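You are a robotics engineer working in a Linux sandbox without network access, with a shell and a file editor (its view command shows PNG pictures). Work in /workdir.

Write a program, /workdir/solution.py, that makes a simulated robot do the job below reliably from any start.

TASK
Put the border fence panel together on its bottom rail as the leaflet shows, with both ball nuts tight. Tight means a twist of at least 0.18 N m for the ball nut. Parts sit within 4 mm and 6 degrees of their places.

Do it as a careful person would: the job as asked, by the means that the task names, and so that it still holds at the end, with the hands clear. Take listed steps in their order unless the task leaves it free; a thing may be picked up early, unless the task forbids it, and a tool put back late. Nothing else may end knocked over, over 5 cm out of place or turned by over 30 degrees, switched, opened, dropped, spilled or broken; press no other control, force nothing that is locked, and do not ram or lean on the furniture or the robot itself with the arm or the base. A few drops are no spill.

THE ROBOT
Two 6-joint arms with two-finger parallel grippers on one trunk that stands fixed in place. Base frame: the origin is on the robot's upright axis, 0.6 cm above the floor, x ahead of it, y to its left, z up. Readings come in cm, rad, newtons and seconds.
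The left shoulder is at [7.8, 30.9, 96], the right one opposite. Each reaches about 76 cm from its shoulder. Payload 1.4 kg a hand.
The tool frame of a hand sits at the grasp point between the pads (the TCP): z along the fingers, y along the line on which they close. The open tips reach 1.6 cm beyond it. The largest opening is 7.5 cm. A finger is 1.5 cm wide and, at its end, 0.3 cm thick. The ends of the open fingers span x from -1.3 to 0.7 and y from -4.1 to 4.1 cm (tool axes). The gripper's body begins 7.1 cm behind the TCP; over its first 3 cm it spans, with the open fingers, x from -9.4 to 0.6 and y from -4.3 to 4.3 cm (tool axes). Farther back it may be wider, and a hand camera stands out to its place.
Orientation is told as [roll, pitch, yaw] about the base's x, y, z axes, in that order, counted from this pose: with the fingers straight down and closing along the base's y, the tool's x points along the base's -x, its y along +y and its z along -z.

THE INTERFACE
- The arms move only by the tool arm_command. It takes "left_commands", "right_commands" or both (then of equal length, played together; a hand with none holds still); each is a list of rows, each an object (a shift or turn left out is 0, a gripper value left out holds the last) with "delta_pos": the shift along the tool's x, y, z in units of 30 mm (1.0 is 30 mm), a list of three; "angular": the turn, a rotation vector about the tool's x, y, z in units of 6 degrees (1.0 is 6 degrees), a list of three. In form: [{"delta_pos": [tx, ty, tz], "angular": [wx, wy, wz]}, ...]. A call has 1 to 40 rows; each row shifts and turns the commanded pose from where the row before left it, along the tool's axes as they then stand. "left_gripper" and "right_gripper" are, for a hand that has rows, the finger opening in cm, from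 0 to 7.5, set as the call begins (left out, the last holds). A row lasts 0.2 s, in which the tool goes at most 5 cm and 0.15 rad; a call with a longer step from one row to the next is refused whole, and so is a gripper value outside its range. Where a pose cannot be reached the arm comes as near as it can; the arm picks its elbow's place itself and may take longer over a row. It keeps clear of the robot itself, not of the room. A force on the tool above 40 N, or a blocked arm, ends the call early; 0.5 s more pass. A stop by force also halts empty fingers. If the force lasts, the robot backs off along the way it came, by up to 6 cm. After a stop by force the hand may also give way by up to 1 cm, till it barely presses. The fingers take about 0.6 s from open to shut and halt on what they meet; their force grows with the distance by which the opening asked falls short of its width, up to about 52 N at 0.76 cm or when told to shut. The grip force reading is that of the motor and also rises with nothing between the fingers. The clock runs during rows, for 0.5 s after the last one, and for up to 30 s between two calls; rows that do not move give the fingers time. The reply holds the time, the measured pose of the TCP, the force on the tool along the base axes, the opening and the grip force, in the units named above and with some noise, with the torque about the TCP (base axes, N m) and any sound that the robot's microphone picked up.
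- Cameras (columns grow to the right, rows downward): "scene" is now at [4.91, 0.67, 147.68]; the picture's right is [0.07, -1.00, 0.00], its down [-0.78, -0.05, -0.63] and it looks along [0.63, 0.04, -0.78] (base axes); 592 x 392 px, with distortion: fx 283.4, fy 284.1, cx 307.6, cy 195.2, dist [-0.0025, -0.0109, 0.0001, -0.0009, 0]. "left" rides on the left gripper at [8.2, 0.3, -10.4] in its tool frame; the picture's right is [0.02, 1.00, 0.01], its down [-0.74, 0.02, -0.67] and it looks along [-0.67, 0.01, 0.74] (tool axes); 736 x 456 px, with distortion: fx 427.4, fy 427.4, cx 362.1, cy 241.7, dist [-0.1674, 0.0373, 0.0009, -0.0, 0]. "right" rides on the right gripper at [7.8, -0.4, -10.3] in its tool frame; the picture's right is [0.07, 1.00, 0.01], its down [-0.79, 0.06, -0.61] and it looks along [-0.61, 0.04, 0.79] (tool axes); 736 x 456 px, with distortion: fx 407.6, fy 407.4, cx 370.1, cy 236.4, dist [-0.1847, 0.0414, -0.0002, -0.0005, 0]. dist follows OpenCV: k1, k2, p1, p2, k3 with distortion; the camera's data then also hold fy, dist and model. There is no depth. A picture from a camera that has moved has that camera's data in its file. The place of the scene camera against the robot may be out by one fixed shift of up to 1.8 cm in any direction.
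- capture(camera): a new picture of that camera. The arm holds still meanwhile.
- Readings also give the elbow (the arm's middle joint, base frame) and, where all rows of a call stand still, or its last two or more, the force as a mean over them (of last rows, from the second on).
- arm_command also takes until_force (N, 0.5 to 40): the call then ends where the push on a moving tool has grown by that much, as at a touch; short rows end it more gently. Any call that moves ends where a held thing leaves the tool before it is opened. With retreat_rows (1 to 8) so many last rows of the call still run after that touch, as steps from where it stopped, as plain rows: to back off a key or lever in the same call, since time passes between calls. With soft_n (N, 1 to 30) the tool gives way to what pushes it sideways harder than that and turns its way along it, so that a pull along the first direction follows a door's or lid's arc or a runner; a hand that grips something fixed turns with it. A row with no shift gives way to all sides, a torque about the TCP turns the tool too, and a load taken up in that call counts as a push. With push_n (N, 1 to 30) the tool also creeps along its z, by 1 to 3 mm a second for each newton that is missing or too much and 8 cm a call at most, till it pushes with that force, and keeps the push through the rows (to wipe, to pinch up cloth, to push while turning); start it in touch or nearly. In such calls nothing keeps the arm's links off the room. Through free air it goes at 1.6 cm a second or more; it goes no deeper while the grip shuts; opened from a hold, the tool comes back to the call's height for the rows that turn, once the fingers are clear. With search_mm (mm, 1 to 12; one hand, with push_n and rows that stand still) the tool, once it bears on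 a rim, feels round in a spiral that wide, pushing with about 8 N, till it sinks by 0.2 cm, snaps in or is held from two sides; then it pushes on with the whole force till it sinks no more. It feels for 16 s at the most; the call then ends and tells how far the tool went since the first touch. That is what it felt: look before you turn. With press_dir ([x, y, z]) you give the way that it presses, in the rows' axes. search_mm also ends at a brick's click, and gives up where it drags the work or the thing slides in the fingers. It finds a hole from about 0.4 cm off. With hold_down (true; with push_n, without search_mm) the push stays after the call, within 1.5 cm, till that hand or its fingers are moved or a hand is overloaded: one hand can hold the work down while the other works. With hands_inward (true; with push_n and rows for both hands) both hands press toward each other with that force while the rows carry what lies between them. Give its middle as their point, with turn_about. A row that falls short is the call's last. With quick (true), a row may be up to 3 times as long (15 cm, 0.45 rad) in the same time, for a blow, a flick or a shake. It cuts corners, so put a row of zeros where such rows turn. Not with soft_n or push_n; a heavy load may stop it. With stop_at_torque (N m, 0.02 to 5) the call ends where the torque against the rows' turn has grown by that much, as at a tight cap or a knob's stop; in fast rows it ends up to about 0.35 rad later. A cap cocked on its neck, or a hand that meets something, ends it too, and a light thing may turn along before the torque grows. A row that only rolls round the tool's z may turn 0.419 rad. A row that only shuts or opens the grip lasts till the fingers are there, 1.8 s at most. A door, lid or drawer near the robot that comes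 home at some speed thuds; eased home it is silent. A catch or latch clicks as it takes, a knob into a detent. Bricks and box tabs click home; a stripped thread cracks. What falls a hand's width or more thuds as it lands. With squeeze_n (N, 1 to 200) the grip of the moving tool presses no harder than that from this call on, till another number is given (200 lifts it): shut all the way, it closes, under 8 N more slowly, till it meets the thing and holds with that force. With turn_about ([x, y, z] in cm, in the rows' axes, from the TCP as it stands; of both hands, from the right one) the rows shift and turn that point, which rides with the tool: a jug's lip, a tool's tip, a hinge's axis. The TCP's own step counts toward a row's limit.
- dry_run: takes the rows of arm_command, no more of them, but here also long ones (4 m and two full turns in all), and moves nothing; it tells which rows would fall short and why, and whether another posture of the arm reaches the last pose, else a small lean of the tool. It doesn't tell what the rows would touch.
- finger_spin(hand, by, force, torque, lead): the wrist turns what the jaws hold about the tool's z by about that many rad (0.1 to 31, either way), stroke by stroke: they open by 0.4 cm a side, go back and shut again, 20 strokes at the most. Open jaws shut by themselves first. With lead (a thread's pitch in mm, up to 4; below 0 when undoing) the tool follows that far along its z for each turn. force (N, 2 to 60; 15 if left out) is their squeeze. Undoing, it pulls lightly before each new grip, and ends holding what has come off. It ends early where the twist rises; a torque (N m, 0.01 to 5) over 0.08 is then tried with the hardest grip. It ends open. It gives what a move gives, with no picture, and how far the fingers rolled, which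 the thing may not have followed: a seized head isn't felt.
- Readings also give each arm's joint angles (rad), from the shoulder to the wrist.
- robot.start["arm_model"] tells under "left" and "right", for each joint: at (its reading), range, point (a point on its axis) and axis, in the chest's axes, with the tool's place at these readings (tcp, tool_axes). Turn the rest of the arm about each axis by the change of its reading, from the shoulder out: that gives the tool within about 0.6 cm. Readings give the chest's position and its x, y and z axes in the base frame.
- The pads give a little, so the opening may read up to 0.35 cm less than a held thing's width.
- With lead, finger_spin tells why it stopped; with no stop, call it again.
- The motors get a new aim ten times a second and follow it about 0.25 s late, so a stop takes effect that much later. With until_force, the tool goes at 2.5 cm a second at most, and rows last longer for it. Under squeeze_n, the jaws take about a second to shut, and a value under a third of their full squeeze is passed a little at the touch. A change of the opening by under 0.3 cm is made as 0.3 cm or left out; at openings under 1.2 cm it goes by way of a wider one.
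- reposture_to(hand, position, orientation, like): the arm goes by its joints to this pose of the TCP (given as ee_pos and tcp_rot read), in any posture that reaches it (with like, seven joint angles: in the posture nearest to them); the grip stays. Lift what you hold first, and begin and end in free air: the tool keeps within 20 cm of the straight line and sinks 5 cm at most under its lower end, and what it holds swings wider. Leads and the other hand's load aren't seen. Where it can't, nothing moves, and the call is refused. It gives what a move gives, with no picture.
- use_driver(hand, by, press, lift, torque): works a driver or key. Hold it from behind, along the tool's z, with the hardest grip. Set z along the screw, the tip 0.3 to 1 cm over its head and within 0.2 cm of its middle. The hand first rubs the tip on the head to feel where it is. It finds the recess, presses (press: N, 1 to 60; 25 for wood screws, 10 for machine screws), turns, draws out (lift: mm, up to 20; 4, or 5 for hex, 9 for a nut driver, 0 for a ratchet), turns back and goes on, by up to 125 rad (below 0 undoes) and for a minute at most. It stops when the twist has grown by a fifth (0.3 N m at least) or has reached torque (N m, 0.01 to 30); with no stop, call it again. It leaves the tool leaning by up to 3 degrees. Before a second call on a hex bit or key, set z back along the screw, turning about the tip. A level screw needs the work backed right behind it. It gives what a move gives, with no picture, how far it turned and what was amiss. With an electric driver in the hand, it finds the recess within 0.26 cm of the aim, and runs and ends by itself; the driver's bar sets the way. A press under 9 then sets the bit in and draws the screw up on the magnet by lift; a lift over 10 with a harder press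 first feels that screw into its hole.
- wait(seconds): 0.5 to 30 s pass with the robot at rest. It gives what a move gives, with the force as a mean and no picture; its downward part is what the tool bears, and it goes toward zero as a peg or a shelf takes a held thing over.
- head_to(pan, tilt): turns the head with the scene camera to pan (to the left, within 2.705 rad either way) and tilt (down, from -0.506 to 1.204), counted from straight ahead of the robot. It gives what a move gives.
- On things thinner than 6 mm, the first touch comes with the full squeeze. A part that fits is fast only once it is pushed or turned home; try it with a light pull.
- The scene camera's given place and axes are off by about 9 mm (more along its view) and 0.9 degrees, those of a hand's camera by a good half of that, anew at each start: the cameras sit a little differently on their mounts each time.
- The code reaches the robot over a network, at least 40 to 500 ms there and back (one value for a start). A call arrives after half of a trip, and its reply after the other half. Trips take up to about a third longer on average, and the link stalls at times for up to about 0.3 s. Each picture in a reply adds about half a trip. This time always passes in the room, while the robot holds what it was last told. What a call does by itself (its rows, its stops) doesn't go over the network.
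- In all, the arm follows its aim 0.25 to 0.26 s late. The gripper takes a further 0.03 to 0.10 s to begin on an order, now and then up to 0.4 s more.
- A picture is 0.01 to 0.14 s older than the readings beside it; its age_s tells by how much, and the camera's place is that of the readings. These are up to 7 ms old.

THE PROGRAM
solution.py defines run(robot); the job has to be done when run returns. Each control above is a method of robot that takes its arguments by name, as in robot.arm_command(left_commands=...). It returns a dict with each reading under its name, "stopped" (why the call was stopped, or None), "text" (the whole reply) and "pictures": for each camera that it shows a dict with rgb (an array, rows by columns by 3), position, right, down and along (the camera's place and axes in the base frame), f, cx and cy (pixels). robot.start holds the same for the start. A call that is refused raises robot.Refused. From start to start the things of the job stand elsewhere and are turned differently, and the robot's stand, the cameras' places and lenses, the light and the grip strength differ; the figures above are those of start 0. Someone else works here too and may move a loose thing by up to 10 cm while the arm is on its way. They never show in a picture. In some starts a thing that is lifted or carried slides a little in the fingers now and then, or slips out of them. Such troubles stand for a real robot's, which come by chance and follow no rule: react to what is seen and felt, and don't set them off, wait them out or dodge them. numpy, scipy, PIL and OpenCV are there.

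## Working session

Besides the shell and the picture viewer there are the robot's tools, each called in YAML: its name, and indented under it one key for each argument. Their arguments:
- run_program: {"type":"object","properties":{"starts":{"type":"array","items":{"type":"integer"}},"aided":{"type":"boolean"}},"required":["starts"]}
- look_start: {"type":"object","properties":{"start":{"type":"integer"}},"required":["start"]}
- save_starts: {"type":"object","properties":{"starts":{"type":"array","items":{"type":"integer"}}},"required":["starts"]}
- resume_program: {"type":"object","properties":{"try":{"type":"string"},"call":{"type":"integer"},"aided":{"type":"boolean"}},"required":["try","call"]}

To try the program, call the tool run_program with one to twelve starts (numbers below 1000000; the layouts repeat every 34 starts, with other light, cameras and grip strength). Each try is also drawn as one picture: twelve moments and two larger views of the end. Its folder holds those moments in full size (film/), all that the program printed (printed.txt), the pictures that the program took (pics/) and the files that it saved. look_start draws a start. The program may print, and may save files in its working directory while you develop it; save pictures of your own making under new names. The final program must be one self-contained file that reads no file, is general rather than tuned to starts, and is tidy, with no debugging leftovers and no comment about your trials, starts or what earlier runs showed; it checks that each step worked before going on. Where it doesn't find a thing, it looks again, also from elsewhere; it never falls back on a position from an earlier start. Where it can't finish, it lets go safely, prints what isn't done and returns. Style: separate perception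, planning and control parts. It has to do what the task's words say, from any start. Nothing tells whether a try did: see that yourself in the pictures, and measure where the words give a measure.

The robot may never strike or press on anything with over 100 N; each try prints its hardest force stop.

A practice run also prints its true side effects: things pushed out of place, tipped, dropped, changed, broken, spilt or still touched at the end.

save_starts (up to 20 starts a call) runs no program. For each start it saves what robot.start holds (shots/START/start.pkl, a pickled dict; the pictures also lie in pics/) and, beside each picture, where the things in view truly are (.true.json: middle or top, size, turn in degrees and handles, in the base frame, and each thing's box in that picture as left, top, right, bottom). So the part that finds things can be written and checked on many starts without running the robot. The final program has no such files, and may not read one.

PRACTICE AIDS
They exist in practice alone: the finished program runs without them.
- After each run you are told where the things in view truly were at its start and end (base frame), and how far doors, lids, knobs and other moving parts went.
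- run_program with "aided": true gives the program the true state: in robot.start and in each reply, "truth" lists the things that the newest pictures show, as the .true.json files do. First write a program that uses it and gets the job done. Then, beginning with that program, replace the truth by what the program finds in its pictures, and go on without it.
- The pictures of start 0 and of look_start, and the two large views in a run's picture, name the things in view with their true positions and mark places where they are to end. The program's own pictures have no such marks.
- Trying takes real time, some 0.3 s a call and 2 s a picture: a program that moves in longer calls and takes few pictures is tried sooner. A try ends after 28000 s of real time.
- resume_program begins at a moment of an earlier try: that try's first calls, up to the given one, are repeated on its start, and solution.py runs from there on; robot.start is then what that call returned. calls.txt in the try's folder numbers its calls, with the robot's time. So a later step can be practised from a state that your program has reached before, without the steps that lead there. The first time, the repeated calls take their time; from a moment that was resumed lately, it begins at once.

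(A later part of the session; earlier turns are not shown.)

View /workdir/tmp/a.png

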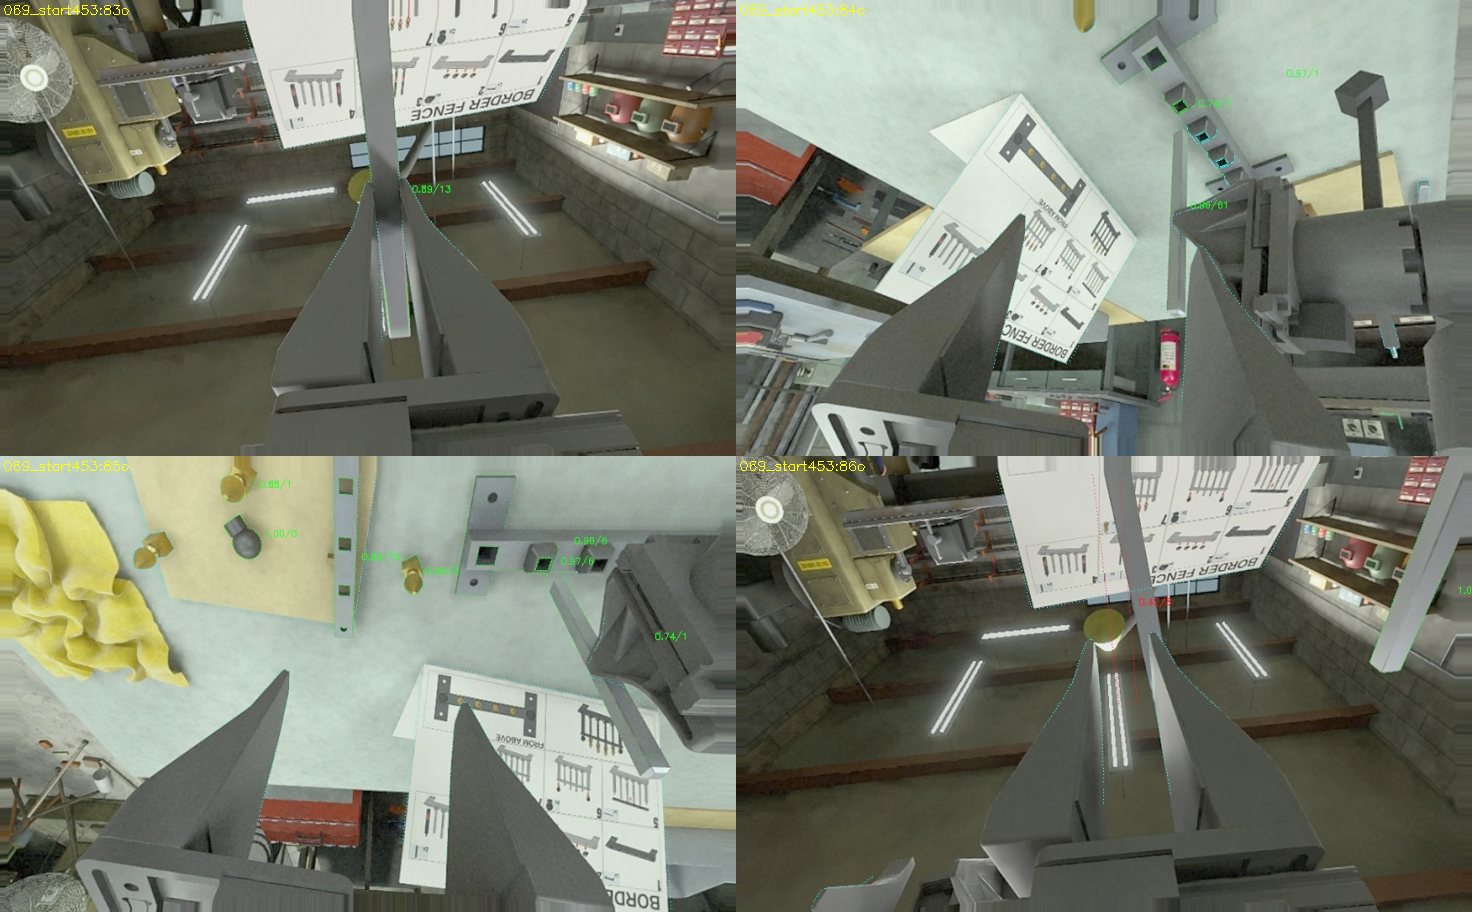

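```bash
cd /workdir; cmp solution.py dev/final_v11.py && echo same; ls dev/src; wc -l dev/src/*
```

```text
same
10_model.py
20_outline.py
30_belief.py
40_finder.py
50_plan.py
52_moves.py
53_order.py
55_views.py
60_driver.py
65_eyes.py
70_skills.py
80_job.py
   476 dev/src/10_model.py
   272 dev/src/20_outline.py
   617 dev/src/30_belief.py
   423 dev/src/40_finder.py
   162 dev/src/50_plan.py
   435 dev/src/52_moves.py
   124 dev/src/53_order.py
   154 dev/src/55_views.py
   209 dev/src/60_driver.py
   111 dev/src/65_eyes.py
   410 dev/src/70_skills.py
   217 dev/src/80_job.py
  3610 total
```

```bash
cd /workdir/dev; diff -r src_v11 src
```

```text
diff -r src_v11/52_moves.py src/52_moves.py
151a152,157
> def laying_holds(world, kind):
>     """Holds with the very fingertips, in which a bar can be laid on one of its sides."""
>     flat = shift(z=world.bench) @ kind.resting(QUARTER, world.size)
>     return [possible_holds(world, kind, flat @ turn(Z, side * QUARTER))[1] for side in range(4)]
> 
> 
314c320,321
<         count, margin = (1000, 1.0) if kind is TOP_RAIL else (400 if kind is SHOE and leaning > 1 else 150, 2.5)
---
>         is_long = kind is TOP_RAIL or kind in (PLAIN, TWISTED) and leaning > 1
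>         count, margin = (1000, 1.0) if is_long else (400 if kind is SHOE and leaning > 1 else 150, 2.5)
342a350,351
>         if self.kind in (PLAIN, TWISTED):
>             return lying + [0]
357,358c366,370
<         """The first of two moves that bring the part to one of the targets, with the cost of both."""
<         moves, kind, size = [], self.kind, self.world.size
---
>         """The first of two moves that bring the part to one of the targets, with the cost of both.
>         A picket that stands free may topple, so it is laid flat if that can be done."""
>         moves, kind, size, is_picket = [], self.kind, self.world.size, self.kind in (PLAIN, TWISTED)
>         if is_picket and not self.part.is_held and lean(self.part.pose) < 0.5:
>             self.grasps += self.grasps_at([Station(self.part.pose, lift_of(kind))], laying_holds(self.world, kind))
369c381,382
<                     second, tipping = self.best_move(onward, [rests[index]]), abs(leaning - lean(rests[0].pose))
---
>                     second = self.best_move(onward, [rests[index]])
>                     tipping = 14 if is_picket and not leaning else abs(leaning - lean(rests[0].pose))
diff -r src_v11/53_order.py src/53_order.py
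64a65,82
> def open_a_lane(world, wanted, loose):
>     """A move that puts aside one of as few bars as must go, for a hand to get at a wanted part behind them."""
>     def is_in_reach(without):
>         planner = MovePlanner(world, part, without)
>         return planner.grasps or planner.by_shoving()
> 
>     for part in wanted:
>         lane = np.linspace(world.nearest_arm(part.centre).foot.pose[:2, 3], part.centre[:2], 80)
>         bars = [bar for bar in loose if bar.kind in BARS and lean(bar.pose) < 0.5 and norm(bar.centre - part.centre) < 36]
>         bars.sort(key=lambda bar: norm(lane - bar.centre[:2]).min())
>         if part.kind is SHOE and is_in_reach(bars):
>             for bar in reversed(bars[1:]):
>                 if is_in_reach([other for other in bars if other is not bar]):
>                     bars.remove(bar)
>             return cheapest(MovePlanner(world, bar).plan([]) for bar in bars[:2])
>     return None
> 
> 
79c97
< def move_for_step(world, seats, loose):
---
> def move_for_step(world, seats, loose, is_stuck):
82c100,101
<     return clear_the_way(world, wanted, loose, move.cost if move else np.inf) or move
---
>     move = clear_the_way(world, wanted, loose, move.cost if move else np.inf) or move
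>     return move or (open_a_lane(world, wanted, loose) if is_stuck else None)
104c123
<         move = move or (seats[0].kind in BARS and bring_forward(world, loose)) or move_for_step(world, seats, loose)
---
>         move = move or (seats[0].kind in BARS and bring_forward(world, loose)) or move_for_step(world, seats, loose, may_skip)
```

```bash
cd /workdir/dev; cat src/70_skills.py
```

```text
# =============================================================================
# Control: skills
# =============================================================================

PARKED = np.array([0.9, -0.45, 0.15, 1.1, 0, 0])
ROUGH = (0.25, 0.25, 0.3, 0.03, 0.03, 0.03)
GRASPING = (0.13, 0.13, 0.13, 0.02, 0.02, 0.03)
MATING = (0.1, 0.1, 0.35, 0.02, 0.02, 0.035)
PLACING = (0.07, 0.07, 0.12, 0.03, 0.03, 0.025)
SLIP = (0.12, 0.01, 0.12, 0.004, 0.03, 0.004)
SETTLING = (0.1, 0.1, 0.2, 0.02, 0.02, 0.03)
NUDGE = (0.15, 0.15, 0.003, 0.0003, 0.0003, 0.01)
FULL_SQUEEZE, NUT_SQUEEZE = 200, 40
FIRM_TWIST = 0.25
SAME_WAY = np.cos(18 * DEG)


def parked(arm):
    return PARKED * (SIDES[arm.name], 1, 1, 1, 1, 1)


def first_in_reach(arm, tools, room=0.05):
    """The index of the first of these poses that leaves the joints this room, or else of that which leaves most."""
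    return arm.joint_room(arm.solve(tools)).clip(max=room).argmax()


class Hands:
    """What the two arms can do with a part."""

    def __init__(self, world, driver, eyes):
        self.world, self.driver, self.eyes = world, driver, eyes

    def park(self, arm):
        if np.abs(parked(arm) - arm.joints).max() > 0.05:
            self.driver.travel(arm, parked(arm))

    def go(self, arm, joints, opening=None):
        """Travels to the joint angles, sending the other arm away if that is in the way."""
        other = self.world.other(arm)
        if np.isfinite(joints).all():
            (centres, radii), (others, sizes) = arm.spheres(joints, arm.opening), other.spheres(other.joints, other.opening)
            if (cdist(centres, others) - radii[:, None] - sizes).min() < 9:
                self.park(other)
        try:
            self.driver.travel(arm, joints, opening)
        except Setback:
            self.park(other)
            self.driver.travel(arm, joints, opening)

    def go_to_any(self, arm, views):
        """Takes the hand, wide open unless it holds something, to the first of the view points that it can get to."""
        for joints in views[:3]:
            with contextlib.suppress(Setback):
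                self.driver.travel(arm, joints, None if arm.load else FULL_OPENING)
                return True
        return False

    def inspect(self, part, arm, anew=False):
        """Looks at a part, from new view points if asked or if need be. Tells whether it is where it is thought to be."""
        for looker in (None, arm, self.world.other(arm))[anew:]:
            if not looker or self.go_to_any(looker, views_of_part(self.world, looker, part, (18, 34))):
                if self.eyes.look(looker or arm, part)[part]:
                    return True
            if part not in self.world.parts:
                return False
        self.world.lose(part)
        return False

    def has_load(self, arm):
        width = arm.load.kind.width * self.world.size
        return 0.6 * width < arm.opening < 1.45 * width

    def check_grip(self, arm):
        if not self.has_load(arm):
            raise Setback(f"the {arm.load.kind.name} is not in the fingers")
        if arm.opening < arm.load.clamped_at - 0.12:
            self.world.clamp(arm, arm.load)

    def is_known(self, part, arm):
        """Whether earlier views and the things round a part tell well enough where it is from the hand."""
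        return part in self.world.parts and np.trace(self.world.doubt(part, arm, part.centre)) < 0.25 ** 2

    def look_at(self, arm, part, *bases):
        """Tells whether a part is seen, or None if it is out of view. A small part must not have turned over."""
        axis = part.pose[:3, Z]
        seen = self.eyes.look(arm, *bases, part)[part]
        if part.kind in SMALL_KINDS and part.pose[:3, Z] @ axis < SAME_WAY:
            raise Setback(f"the {part.kind.name} points another way")
        return seen

    def reach_for(self, arm, part, hold, opening):
        """Brings the open fingers round a part."""
        driver = self.driver
        for _ in range(3):
            expected = part.centre
            self.go(arm, arm.solve(standoff(part.kind, part.pose @ hold)), opening)
            seen = self.look_at(arm, part)
            if not (seen or seen is None and self.is_known(part, arm)):
                if part in self.world.parts:
                    self.inspect(part, arm)
                raise Setback(f"the {part.kind.name} is not to be seen where it was")
            if norm(part.centre - expected) < 0.8:
                break
        grasp = part.pose @ hold
        driver.settle(arm, standoff(part.kind, grasp), arm.pose[:3, 3], ROUGH, 3)
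        driver.glide(arm, grasp)
        if driver.settle(arm, grasp, apply(arm.pose, (0, 0, 1)), GRASPING, 4) > 5:
            driver.glide(arm, standoff(part.kind, grasp))
            part.upset(0.5)
            raise Setback(f"the fingers do not get round the {part.kind.name}")

    def pick(self, move):
        arm, part, driver = move.arm, move.part, self.driver
        self.reach_for(arm, part, move.hold, move.opening)
        source = Station(part.pose, lift_of(part.kind))
        driver.grip(arm, 0, squeeze_n=FULL_SQUEEZE)
        driver.relax(arm)
        self.world.seize(arm, part)
        self.check_grip(arm)
        if not self.lift(arm, source.rise):
            self.let_go(arm, source, move.opening)
            raise Setback(f"the {part.kind.name} does not come up")
        self.check_grip(arm)
        part.loosen(SLIP, arm.pose)
        if not self.recognise_load(arm):
            driver.glide(arm, source.pose @ move.hold, 0.25, free=False, until_force=14)
            self.let_go(arm, source, move.opening)
            self.inspect(part, arm, anew=True)
            raise Setback(f"the {part.kind.name} does not sit in the fingers as it should")

    def recognise_load(self, arm):
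        """Tells whether the load is seen in the fingers. In doubt, the other hand has the last word."""
        part, axis, helper = arm.load, arm.load.pose[:3, Z], self.world.other(arm)
        seen = self.eyes.look(arm, part)[part]
        is_doubtful = seen is False or part.pose[:3, Z] @ axis < SAME_WAY
        if is_doubtful and self.go_to_any(helper, views_of_part(self.world, helper, part, (18, 40))):
            return self.eyes.look(helper, part)[part] or seen
        return seen is not False

    def lift(self, arm, rise):
        """Raises the load, by stages if it comes out of a hole in which it may jam. Tells whether it came.
        A bar that jams draws the hand aside, and is freed by a pull that leans the other way."""
        start, heights, pulls = arm.pose, [rise], 1
        if arm.load.kind in BARS:
            rises = rise + np.array([2.4, 1.2, 0])
            heights, pulls = [1.8, rises[first_in_reach(arm, shift(z=rises) @ start)]], 3
        for height in heights:
            moved = np.zeros(3)
            for _ in range(pulls):
                self.driver.glide(arm, shift(*-moved[:2].clip(-0.4, 0.4), height) @ start, free=height >= rise)
                moved = (arm.pose - start)[:3, 3]
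                log('   lift %.1f' % height, moved, arm.force)
                if moved[Z] > 0.85 * height - 0.6:
                    break
            else:
                self.driver.glide(arm, start, free=False)
                return False
        return True

    def shove(self, move):
        """Slides a part along the bench, with the fingertips behind it."""
        arm, part, driver = move.arm, move.part, self.driver
        run = np.r_[(move.target.pose - part.pose)[:2, 3], 0]
        self.reach_for(arm, part, move.hold, move.opening)
        if norm(part.point() + run - move.target.pose[:3, 3]) > 1:
            raise Setback(f"the {part.kind.name} has been moved")
        end = shift(*run) @ part.pose @ move.hold
        reaches = np.arange(-norm(run), 2 * RAKE_GAP + 0.3, 0.35)
        tools = shift(*np.outer(unit(run), np.r_[reaches[0], reaches]) - 0.3 * UP[:, None]) @ end
        driver.press(arm, tools, apply(arm.pose, (0, 0, FINGERTIP)), -1.5 * UP)
        part.local = inverse(part.parent.pose) @ shift(*run) @ part.pose
        part.upset(0.8)
        driver.glide(arm, end)
        driver.glide(arm, standoff(part.kind, end))
        if not self.inspect(part, arm):
            raise Setback(f"the {part.kind.name} did not come along")

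    def aim(self, mates, axes, height):
        """The tool pose that holds the carried part, with these axes against the rail, so high above where it mates."""
        part = mates[0].part
        place = pose((self.world.rail.pose @ axes)[:3, :3])
        points, targets = np.array([mate.point for mate in mates]), np.array([mate.there for mate in mates])
        if len(mates) > 1:
            run = targets[-1] - targets[0]
            place = turn(Z, wrap(np.arctan2(run[1], run[0]) - heading(place), np.pi)) @ place
        place[:3, 3] = targets.mean(axis=0) + height * UP - apply(place, points.mean(axis=0) * self.world.size)
        return place @ inverse(part.local)

    def watch(self, watcher, bases):
        """Looks at the load and at what it goes onto. Tells whether they may be where they are thought to be.
        A shoe lies loose on the rail and has its colour, so it counts as gone when it is missed twice."""
        seen = self.look_at(watcher, self.world.load, *bases)
        missed = [shoe for shoe in self.world.of_kind(SHOE) if shoe in bases and shoe.misses]
        if missed and missed[0].misses > 1:
            self.world.lose(missed[0])
        if not set(bases) <= set(self.world.parts):
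            raise Setback("a fitted part has left its place")
        return seen is not False and not missed

    def confirm(self, arm, mates, limit):
        """Looks at the mates, with the other hand too if need be, till their gaps are well known."""
        bases = [mate.base for mate in mates]
        helper, watcher, is_seen = self.world.other(arm), arm, self.watch(arm, bases)
        if self.world.has_close_view(helper, mates[0].here + 0.5 * UP, [arm.load]):
            watcher, is_seen = helper, self.watch(helper, bases)
        for _ in range(1 + len(mates)):
            worst = max(mates, key=lambda mate: mate.doubt)
            if is_seen and worst.doubt < limit or not self.go_to_any(helper, views_of_mate(self.world, helper, worst)):
                break
            watcher, is_seen = helper, self.watch(helper, bases)
        return watcher, bases

    def engage(self, arm, mates, axes):
        """Lowers the load till its mates have entered each other.
        A bar that is pressed deep into its hole swings in the fingers, and so seems to stand a little beside it."""
        driver, part = self.driver, arm.load
        span = max(abs(mate.point[0]) for mate in mates)
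        tolerances = np.minimum(MATING, (1, 1, 1, 1, 1, 0.12 / (span + 1)))
        is_watched, (entry, play) = part.kind not in BARS, (0.1, 0.45) if part.kind is NUT else (0.4, 0.9)

        def middle():
            return np.mean([mate.here for mate in mates], axis=0)

        def is_in():
            self.check_grip(arm)
            if is_watched:
                part.loosen(SLIP, arm.pose)
                self.watch(watcher, bases)
            gaps = np.array([mate.here - mate.there for mate in mates])
            log('   depth', *gaps, (arm.command - arm.joints - driver.trails[arm].lead(arm.joints, 0)) * 1e3)
            depth = -gaps[:, Z].max()
            return depth > entry and norm(gaps[:, :2]).max() < play + np.clip(depth - 1, 0, 0.6) * (part.kind in BARS)

        for attempt in range(4):
            if attempt or is_watched or mates[0].doubt > 0.13:
                driver.glide(arm, self.aim(mates, axes, 0.9))
                watcher, bases = self.confirm(arm, mates, 0.1 / (1 + attempt))
                log('doubt', mates[0].doubt, rel_truth(part))
            if attempt and part.kind in (PLAIN, TWISTED) and norm((middle() - mates[0].there)[:2]) > 1.5:
                raise Setback(f"the {part.kind.name} has missed its shoe")
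            if part.kind is POST:
                diagonal = self.world.rail.pose[:3, :2] @ (np.sign(mates[0].base_point[0]), -(-1) ** attempt) / 2 ** 0.5
                tools = corner_first(self.aim(mates, axes, 0), mates[0].there, diagonal)
                driver.glide(arm, tools[0])
                driver.settle(arm, tools[0], middle(), tolerances, 5)
                driver.press(arm, tools, middle(), np.outer(np.arange(len(tools)) > 6, 1.5 * diagonal)
                             - np.outer(np.arange(len(tools)) > 2, 2 * UP))
            else:
                driver.settle(arm, self.aim(mates, axes, 0.6), middle(), tolerances, 5)
                driver.glide(arm, self.aim(mates, axes, -0.7), 0.3, free=False)
            if is_in():
                return
            tool = self.aim(mates, axes, -0.4)
            driver.press(arm, spiral(tool, middle(), 0.35, 0.3 / (span + 6)), middle(), -2.5 * UP)
            if is_in():
                return
            part.loosen(SLIP, arm.pose)
            self.world.rail.loosen(NUDGE)
        raise Setback(f"the {part.kind.name} does not go in")

    def let_go(self, arm, station, opening):
        part = arm.load
        self.driver.relax(arm)
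        part.seat = station.seat
        part.ride_on(self.world.rail if part.seat else self.world.table)
        self.driver.grip(arm, max(opening, arm.opening + 1.0))
        if part.kind is SHOE or not part.seat:
            part.come_to_rest(station.pose)
        part.loosen(SETTLING)
        if part.seat:
            self.world.rail.loosen(NUDGE)
        self.withdraw(arm, part.kind)

    def withdraw(self, arm, kind):
        """Takes the open fingers off a part by the usual way or, where the joints do not allow that, straight up or back."""
        usual = standoff(kind, arm.pose)
        ways = np.array([usual, shift(z=3.5) @ arm.pose, arm.pose @ shift(z=-3.5), between(arm.pose, usual, 0.5)])
        self.driver.glide(arm, ways[first_in_reach(arm, ways, -0.005)], 1.0)

    def bring(self, arm, tool):
        self.go(arm, arm.solve(tool))
        self.check_grip(arm)
        arm.load.loosen(SLIP, arm.pose)

    def set_down(self, arm, station):
        driver, part = self.driver, arm.load

        def tool(height):
            return shift(z=height) @ station.pose @ inverse(part.local)

        self.bring(arm, tool(station.rise))
        self.look_at(arm, part)
        driver.glide(arm, tool(0.6))
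        driver.settle(arm, tool(0.5), part.centre, (0.4, 0.4, 0.25, 0.02, 0.02, 0.08), 4)
        driver.press(arm, tool(np.linspace(0.4, -0.1, 5)), part.centre, -0.5 * UP)

    def give_up_load(self, arm):
        """Puts the load aside or, if there is no room for that, lowers it onto whatever is below."""
        move = MovePlanner(self.world, arm.load).plan([])
        if move:
            self.set_down(arm, move.target)
        else:
            way = arm.solve(shift(z=-np.arange(0, arm.load.centre[Z] - self.world.bench, 0.5)) @ arm.pose)
            self.driver.follow(arm, way[np.logical_and.accumulate(arm.joint_room(way) > -0.02)], free=False, until_force=8)
        self.let_go(arm, Station(arm.load.pose, 0), 0)

    def hover_over_hole(self, arm, mates, axes):
        """Holds a shoe just over its hole."""
        for _ in range(3):
            self.driver.glide(arm, self.aim(mates, axes, 0.8))
            self.confirm(arm, mates, 0.08)
            if self.driver.settle(arm, self.aim(mates, axes, 0.15), mates[0].here, PLACING) < 2.5:
                return
            arm.load.upset(0.5)
            arm.upset(0.5)
        raise Setback("the picket shoe does not come over its hole")

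    def fit(self, arm, station):
        """Takes the load to its seat."""
        driver, part, seat = self.driver, arm.load, station.seat
        stages = stages_of(self.world, part, seat, station.pose)
        axes = inverse(self.world.rail.pose) @ station.pose
        heights = (4.0, 3.3) * (part.kind in BARS) + (2.5, 2.1, 1.7, 1.3)
        approaches = np.array([self.aim(stages[0], axes, height) for height in heights])
        self.bring(arm, approaches[first_in_reach(arm, approaches)])
        part.haunts.append(station.pose)
        if seat.kind in BARS:
            self.confirm(arm, stages[0], 0.1)
        if seat.kind is SHOE:
            self.hover_over_hole(arm, stages[0], axes)
            return
        for mates in stages:
            self.engage(arm, mates, axes)
        if seat.kind is NUT:
            self.park(self.world.other(arm))
            driver.press(arm, swung(arm.pose, part.point(), UP, FIRST_TURNS), part.point(), -2 * UP)
        else:
            depth = self.world.on_rail(seat.x, seat.z)[2, 3] - mates[0].there[2]
            driver.glide(arm, self.aim(mates, axes, depth - 0.3), 0.4, free=False)

    def put(self, move):
        arm, part, seat = move.arm, move.part, move.target.seat
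        if seat:
            self.fit(arm, move.target)
        else:
            self.set_down(arm, move.target)
        self.check_grip(arm)
        self.let_go(arm, move.target, move.opening)
        if not self.inspect(part, arm):
            raise Setback(f"the {part.kind.name} is not where it was put")
        log('PUT', part.kind.name, seat and (seat.x, round(seat.misfit(part), 2)), rel_truth(part))
        if seat and seat.misfit(part) > 1 and self.inspect(part, self.world.other(arm), anew=True) and seat.misfit(part) > 1:
            part.seat = None
            raise Setback(f"the {part.kind.name} does not sit right")
        part.setbacks *= not seat

    def turn_nut(self, nut, stroke, sense, rows):
        """Makes one stroke, clockwise for a sense of 1, and feels after so many rows whether the nut stands firm.
        Gives the twist (N m) that it met at the end."""
        driver, arm, turned = self.driver, stroke.arm, 0
        way = arm.solve(shift(*nut.point(z=BALL_HEIGHT)) @ stroke.tools[::sense])
        way = way[arm.joint_room(way) > 0]
        if len(way) < 3 or not driver.follow(arm, way[norm(way - arm.joints).argmin()::-1]):
            raise Setback("the hand cannot swing round the ball nut")
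        driver.grip(arm, 0, squeeze_n=NUT_SQUEEZE)
        for piece in np.array_split(way, len(way) // rows + 1):
            is_holding = arm.opening > 0.8 * NUT.width * nut.size and driver.follow(arm, piece, free=False)
            if not is_holding or sense * arm.moment[Z] > FIRM_TWIST + 0.1:
                break
            turned += STROKE_STEP * len(piece)
        strained = arm.moment[Z]
        driver.grip(arm, STROKE_OPENING)
        nut.correct([0, 0, -sense * THREAD_LEAD * turned, 0, 0, 0])
        nut.loosen([0.05, 0.05, 0.05, 0.01, 0.01, 0])
        log('   stroke %.2f' % turned, strained, arm.moment[Z], 'h %.2f' % nut.seat.height_of(nut), rel_truth(nut))
        return sense * (strained - arm.moment[Z])

    def tighten(self, nut):
        """Runs a nut down its stud till it stands firm twice, with a twist well over the one asked for."""
        stroke, twists, firm = plan_stroke(self.world, nut), [], 0
        if not stroke:
            raise Setback("no hand can turn the ball nut")
        arm, heights = stroke.arm, [nut.seat.height_of(nut)]
        per_round = int(20 / (STROKE_STEP * len(stroke.tools))) + 1
        self.park(self.world.other(arm))
        self.reach_for(arm, nut, inverse(nut.pose) @ shift(*nut.point(z=BALL_HEIGHT)) @ stroke.entry, STROKE_OPENING)
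        while firm < 2 and (len(heights) <= per_round or heights[-1] < heights[-1 - per_round] - 0.1):
            rows = 3 if firm or heights[-1] < 0.1 else 7 if heights[-1] < 0.35 else MOST_ROWS
            twists.append(self.turn_nut(nut, stroke, 1, rows))
            firm = sum(twist > FIRM_TWIST for twist in twists[-3:])
            self.eyes.glance(arm, self.world.rail, *self.world.of_kind(TOP_RAIL), nut)
            heights.append(nut.seat.height_of(nut))
        nut.is_tight = firm == 2 and heights[-1] < 0.3
        if firm == 2 and not nut.is_tight:
            for _ in heights:
                self.turn_nut(nut, stroke, -1, MOST_ROWS)
            nut.seat = None
        self.leave_nut(arm, nut, stroke)
        if not nut.is_tight:
            self.inspect(nut, arm)
            raise Setback("the ball nut does not come tight")

    def leave_nut(self, arm, nut, stroke):
        ball = shift(*nut.point(z=BALL_HEIGHT))
        way = arm.solve(ball @ stroke.tools)
        first, last = (np.nanargmin(norm(way - joints)) for joints in (arm.joints, arm.solve(ball @ stroke.entry)))
        self.driver.follow(arm, way[np.linspace(first, last, abs(first - last) + 1).astype(int)])
        self.withdraw(arm, NUT)
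```

```bash
cd /workdir/dev; cat src/80_job.py; sed -n 60,124p src/53_order.py
```

```text
# =============================================================================
# Control: the job
# =============================================================================

MOST_STEPS = 130
TROUBLES = (Setback, ArithmeticError, LookupError, ValueError)


class Job:
    def __init__(self, robot):
        self.robot, self.world = robot, World()
        self.part, self.bound_for, self.tries_in_grip = None, (), 0
        self.idle_steps, self.may_skip = 0, False

    def start_afresh(self):
        """Forgets all but what the arms were last told."""
        start, former, self.world = self.robot.start, self.world.arms, World()
        for name in SIDES:
            arm = self.world.arms[name] = Arm(self.world, name, start, start["pictures"][name])
            arm.command = former.get(name, arm).command
        self.driver = Driver(self.robot, self.world)
        self.eyes = Eyes(self.robot, self.world, self.driver)
        self.hands = Hands(self.world, self.driver, self.eyes)
        self.driver.call("wait", seconds=0.5)

    def get_bearings(self):
        """Draws the arms in and aside, and finds the fixtures, turning the head if it must."""
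        for arm in self.world.arms.values():
            drawn_in = np.r_[arm.joints[0], PARKED[1:]]
            self.driver.follow(arm, np.r_[np.linspace(arm.joints, drawn_in, 8), np.linspace(drawn_in, parked(arm), 14)])
        self.driver.call("wait", seconds=0.5)
        pan, tilt = self.robot.start["head pan, tilt"]
        for aside in (0.3, -0.3, 0):
            scene = self.eyes.overview()
            if not self.world.missing(*FIXTURES):
                return scene
            self.driver.call("head_to", pan=pan + aside, tilt=tilt)
            self.world.head = None
        raise Setback("the bottom rail, the boards and the leaflet are not all to be seen")

    def calibrate(self, arm):
        """Learns the errors of an arm and its camera from views of the rail and of its own fingers."""
        world = self.world
        self.hands.park(world.other(arm))
        self.eyes.glance(arm, arm)
        for distances in ((28, 38), (20, 30), (18, 28)):
            last = unit(arm.camera.pose[:3, 3] - world.rail.centre)
            views = views_of_part(world, arm, world.rail, distances, lambda way: (way @ last < 0.88) & (way[:, 2] > 0.55))
            if self.hands.go_to_any(arm, views):
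                self.eyes.glance(arm, world.rail, arm)

    def search(self, scene, most_views):
        """Looks round with the hands, and in between with the head, till the kit is complete."""
        world = self.world
        search, vain_views = Search(world, scene, world.clue), 0
        for _ in range(most_views):
            if not world.missing(*LOOSE_KINDS):
                break
            vain_views += not world.unsure
            if vain_views % 5 == 2 or len(world.of_kind(*BARS)) < 6 and vain_views < 2:
                self.overlook()
                vain_views += 1
            arm, views = search.next_views()
            if self.hands.go_to_any(arm, views):
                self.eyes.look(arm)
                search.note_view(arm)
            else:
                self.hands.park(world.other(arm))
        world.clue = None

    def overlook(self):
        for arm in self.world.arms.values():
            self.hands.park(arm)
        return self.eyes.overview()

    def has_rail_moved(self):
        before = self.world.rail.centre
        self.overlook()
        return norm(self.world.rail.centre - before) > 0.5

    def prepare(self):
        self.start_afresh()
        scene = self.get_bearings()
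        for arm in self.world.arms.values():
            self.calibrate(arm)
        if self.has_rail_moved():
            raise Setback("the bottom rail was moved while the arms took their bearings from it")
        self.attempt(functools.partial(self.search, scene, 25))
        return True

    def recover(self):
        """After a setback: lets an empty hand open, and takes the hands up from the work.
        If a hand has missed the bottom rail, either that or the hand is not where it was thought to be."""
        part = self.world.load
        if part and self.hands.has_load(part.parent):
            self.driver.glide(part.parent, shift(z=2) @ part.parent.pose)
        elif part:
            self.world.lose(part)
            self.driver.grip(part.parent, part.kind.width + 1.5)
            self.hands.withdraw(part.parent, part.kind)
        arm, self.eyes.puzzled_arm = self.eyes.puzzled_arm, None
        if arm and not self.has_rail_moved():
            arm.foot.loosen(FOOT_SPREAD)
            self.calibrate(arm)

    def take_stock(self):
        """Looks for what has been moved or lost, and notes what has been found in its seat."""
        world = self.world
        self.eyes.overview()
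        if world.clue is not None:
            self.search(self.overlook(), 12)
        for part, seat in itertools.product(world.parts, open_seats(world)):
            if part.is_loose and part.kind is seat.kind and part.certainty == SURE and seat.misfit(part) < 0.8:
                part.seat = seat
                part.ride_on(world.rail)

    def look_again(self):
        """With no move in sight: searches for what is missing, and gives what is wanted next a new look and a new chance."""
        world = self.world
        self.search(self.overlook(), 15)
        for part in world.of_kind(*(seat.kind for seat in ready_steps(world)[0])):
            if part.is_loose and part in world.parts:
                part.setbacks = min(part.setbacks, MOST_SETBACKS / 2)
                self.hands.inspect(part, world.nearest_arm(part.centre), anew=True)

    def carry_out(self, move):
        log('MOVE' + ' SHOVE' * move.is_shove, move.part.kind.name, move.arm.name, move.part.centre, 'cost %.1f' % move.cost, 'hold', move.hold[:3, 3], 'tilt %.0f' % (np.arccos(-move.hold[2, 2]) / DEG), 'open %.1f' % move.opening, move.target.seat.x if move.target.seat else move.target.pose[:3, 3])
        self.part, self.bound_for = move.part, move.seats
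        self.tries_in_grip = (self.tries_in_grip + 1) * move.part.is_held
        move.part.setbacks += 0.25 * (not move.target.seat)
        if move.part.is_held:
            if move.target.seat and move.target.seat not in ready_steps(self.world)[0]:
                print(f"Fitting the {move.part.kind.name} ahead of its turn, as what is due cannot be got at yet.")
            self.hands.put(move)
        elif move.is_shove:
            self.hands.shove(move)
        else:
            self.hands.pick(move)

    def move_for_load(self):
        """A small part that will not go on is put down, to be taken in a new grip."""
        world, part = self.world, self.world.load
        needs_new_grip = part.kind in SMALL_KINDS and self.tries_in_grip >= 2
        seats = [seat for seat in self.bound_for if is_ready(world, seat) and part.setbacks < MOST_SETBACKS]
        return needs_new_grip and MovePlanner(world, part).plan([]) or seat_or_put_aside(world, seats, part)

    def step(self):
        """Does what is due next. Tells whether anything is left that can be done."""
        world, self.part = self.world, None
        if world.load:
            move = self.move_for_load()
        else:
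            self.take_stock()
            self.part = next(iter(slack_nuts(world)), None)
            if self.part and self.part.setbacks < MOST_SETBACKS:
                self.hands.tighten(self.part)
                return True
            if not open_seats(world):
                return not self.passes_inspection()
            self.may_skip |= self.idle_steps > 1
            move = next_move(world, self.may_skip)
        self.idle_steps = 0 if move else self.idle_steps + 1
        if move:
            self.carry_out(move)
        elif not world.load:
            self.look_again()
        return self.idle_steps < 4

    def passes_inspection(self):
        """Looks at the finished panel with both hands. Tells whether every part is still in its seat."""
        for arm in self.world.arms.values():
            self.hands.park(self.world.other(arm))
            if self.hands.go_to_any(arm, views_of_part(self.world, arm, self.world.of_kind(TOP_RAIL)[0], (26, 40))):
                self.eyes.look(arm)
        return not open_seats(self.world)

    def attempt(self, action):
        """Gives what the action gives, or None after a setback, from which it recovers."""
        try:
            return action()
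        except TROUBLES as setback:
            print(f"Setback: {setback}.")
            log('SETBACK', setback if isinstance(setback, Setback) else __import__('traceback').format_exc())
            if self.part:
                self.part.setbacks += 1
            with contextlib.suppress(*TROUBLES):
                self.recover()
        return None

    def work(self):
        if any(self.attempt(self.prepare) for _ in range(3)):
            for _ in range(MOST_STEPS):
                if self.attempt(self.step) is False:
                    break

    def stand_clear(self):
        """Puts down what is still held, and takes the arms away."""
        if self.world.load:
            self.attempt(functools.partial(self.hands.give_up_load, self.world.load.parent))
        for arm in 2 * list(self.world.arms.values()):
            self.attempt(functools.partial(self.hands.park, arm))

    def report(self):
        undone = [f"the {seat.kind.name} at {seat.x:+.0f} cm is not in place" for seat in open_seats(self.world)]
        undone += [f"the ball nut at {nut.seat.x:+.0f} cm is not tight" for nut in slack_nuts(self.world)]
        print(f"Not done: {'; '.join(undone)}." if undone else "The panel is together and both ball nuts are tight.")


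def run(robot):
    job = Job(robot)
    try:
        job.work()
    finally:
        job.stand_clear()
        job.report()
                if move:
                    return move
    return None


def open_a_lane(world, wanted, loose):
    """A move that puts aside one of as few bars as must go, for a hand to get at a wanted part behind them."""
    def is_in_reach(without):
        planner = MovePlanner(world, part, without)
        return planner.grasps or planner.by_shoving()

    for part in wanted:
        lane = np.linspace(world.nearest_arm(part.centre).foot.pose[:2, 3], part.centre[:2], 80)
        bars = [bar for bar in loose if bar.kind in BARS and lean(bar.pose) < 0.5 and norm(bar.centre - part.centre) < 36]
        bars.sort(key=lambda bar: norm(lane - bar.centre[:2]).min())
        if part.kind is SHOE and is_in_reach(bars):
            for bar in reversed(bars[1:]):
                if is_in_reach([other for other in bars if other is not bar]):
                    bars.remove(bar)
            return cheapest(MovePlanner(world, bar).plan([]) for bar in bars[:2])
    return None


def bring_forward(world, loose):
    """A move that rescues a small part which the panel is going to shut in."""
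    panel = [seat for seat in open_seats(world) if seat.kind not in SMALL_KINDS]
    gone = [part for part in loose if part.kind not in SMALL_KINDS]
    for part in loose:
        if part.kind in (NUT, FINIAL) and part.setbacks < MOST_SETBACKS / 2:
            later = MovePlanner(world, part, gone, panel).grasp_cost
            if later > EASY_MOVE and later > MovePlanner(world, part, gone).grasp_cost + 1 or later == np.inf:
                move = MovePlanner(world, part).plan([])
                if move:
                    return move
    return None


def move_for_step(world, seats, loose, is_stuck):
    wanted = [part for part in loose if any(part.kind is seat.kind for seat in seats)]
    move = plan_for(world, seats, wanted)
    move = clear_the_way(world, wanted, loose, move.cost if move else np.inf) or move
    return move or (open_a_lane(world, wanted, loose) if is_stuck else None)


def choose_foot(world, picket):
    """Of a fallen picket, that end counts as its foot which makes it easier to fit."""
    stations, costs = [each for seat in open_seats(world) if seat.kind is picket.kind for each in seat.stations(world)], []
    for _ in range(2):
        picket.swap_ends()
        costs.append(getattr(MovePlanner(world, picket).plan(stations), "cost", np.inf))
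    if costs[0] < costs[1]:
        picket.swap_ends()


def next_move(world, may_skip):
    """The next move for an empty hand, or None. A later step of the leaflet is taken up only if skipping is allowed."""
    loose = [part for part in world.parts if part.is_loose and part.certainty == SURE and part.setbacks < MOST_SETBACKS]
    for part in loose:
        if part.kind in (PLAIN, TWISTED) and lean(part.pose) > 1:
            choose_foot(world, part)
    steps = ready_steps(world)
    move = cheapest(seat_or_put_aside(world, steps[0], part) for part in loose if world.is_on_panel(part.centre))
    for seats in steps[:None if may_skip else 1]:
        move = move or (seats[0].kind in BARS and bring_forward(world, loose)) or move_for_step(world, seats, loose, may_skip)
    return move
```

```bash
cd /workdir/dev; grep -n "def come_to_rest" -A28 src/*.py; grep -n "def loosen" -A16 src/*.py; grep -n "SETTLING" src/*.py
```

```text
src/30_belief.py:125:    def come_to_rest(self, place):
src/30_belief.py-126-        """It has sunk to the height and the lean of this pose, and tipped on from there, about where it was."""
src/30_belief.py-127-        middle = shift(*self.centre)
src/30_belief.py-128-        offset = to_twist(inverse(middle) @ self.pose @ inverse(place) @ middle)
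src/30_belief.py-129-        resting = self.kind.settled(middle @ from_twist(offset * (1, 1, 0, 0, 0, 1)) @ inverse(middle) @ place, self.size)
src/30_belief.py-130-        self.local = inverse(self.parent.pose) @ resting
src/30_belief.py-131-        self.upset(0.3 * abs(offset[Z]) + abs(lean(resting) - lean(place)))
src/30_belief.py-132-
src/30_belief.py-133-    def swap_ends(self):
src/30_belief.py-134-        """Counts the other end of a picket, which looks the same, as its foot."""
src/30_belief.py-135-        swap, change = shift(z=self.shape.extent[Z] * self.size) @ turn(Y, np.pi), np.eye(len(self.world.covariance))
src/30_belief.py-136-        change[self.slot, self.slot] = adjoint(inverse(swap))
src/30_belief.py-137-        self.local, self.world.covariance = self.local @ swap, change @ self.world.covariance @ change.T
src/30_belief.py-138-
src/30_belief.py-139-    def point(self, x=0.0, y=0.0, z=0.0):
src/30_belief.py-140-        return apply(self.pose, self.size * np.array([x, y, z]))
src/30_belief.py-141-
src/30_belief.py-142-    def shape_with(self, riders):
src/30_belief.py-143-        if not riders:
src/30_belief.py-144-            return self.shape
src/30_belief.py-145-        whole = Shape(self.shape.is_motley)
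src/30_belief.py-146-        for part in (self, *riders):
src/30_belief.py-147-            place = inverse(self.pose) @ part.pose
src/30_belief.py-148-            whole.add(part.shape, pose(place[:3, :3], place[:3, 3] / self.size))
src/30_belief.py-149-        return whole.finish()
src/30_belief.py-150-
src/30_belief.py-151-
src/30_belief.py-152-class Arm:
src/30_belief.py-153-    """Where an arm truly is, given its readings and its estimated errors.
src/30_belief.py:48:    def loosen(self, spread, about=None):
src/30_belief.py-49-        """Admits an unseen move, given as spreads in the axes of the world pose 'about'."""
src/30_belief.py-50-        carry = np.eye(6) if about is None else adjoint(inverse(self.pose) @ about)
src/30_belief.py-51-        self.world.covariance[self.slot, self.slot] += (carry * np.square(spread)) @ carry.T
src/30_belief.py-52-
src/30_belief.py-53-    def ride_on(self, parent):
src/30_belief.py-54-        place, rows = self.pose, self.sensitivity()
src/30_belief.py-55-        self.parent, self.local = parent, place
src/30_belief.py-56-        if parent is not None:
src/30_belief.py-57-            self.local = inverse(parent.pose) @ place
src/30_belief.py-58-            rows -= adjoint(inverse(self.local)) @ parent.sensitivity()
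src/30_belief.py-59-        change = np.eye(len(self.world.covariance))
src/30_belief.py-60-        change[self.slot] = rows
src/30_belief.py-61-        self.world.covariance = change @ self.world.covariance @ change.T
src/30_belief.py-62-
src/30_belief.py-63-
src/30_belief.py-64-class Part(Frame):
src/70_skills.py:13:SETTLING = (0.1, 0.1, 0.2, 0.02, 0.02, 0.03)
src/70_skills.py:271:        part.loosen(SETTLING)
```

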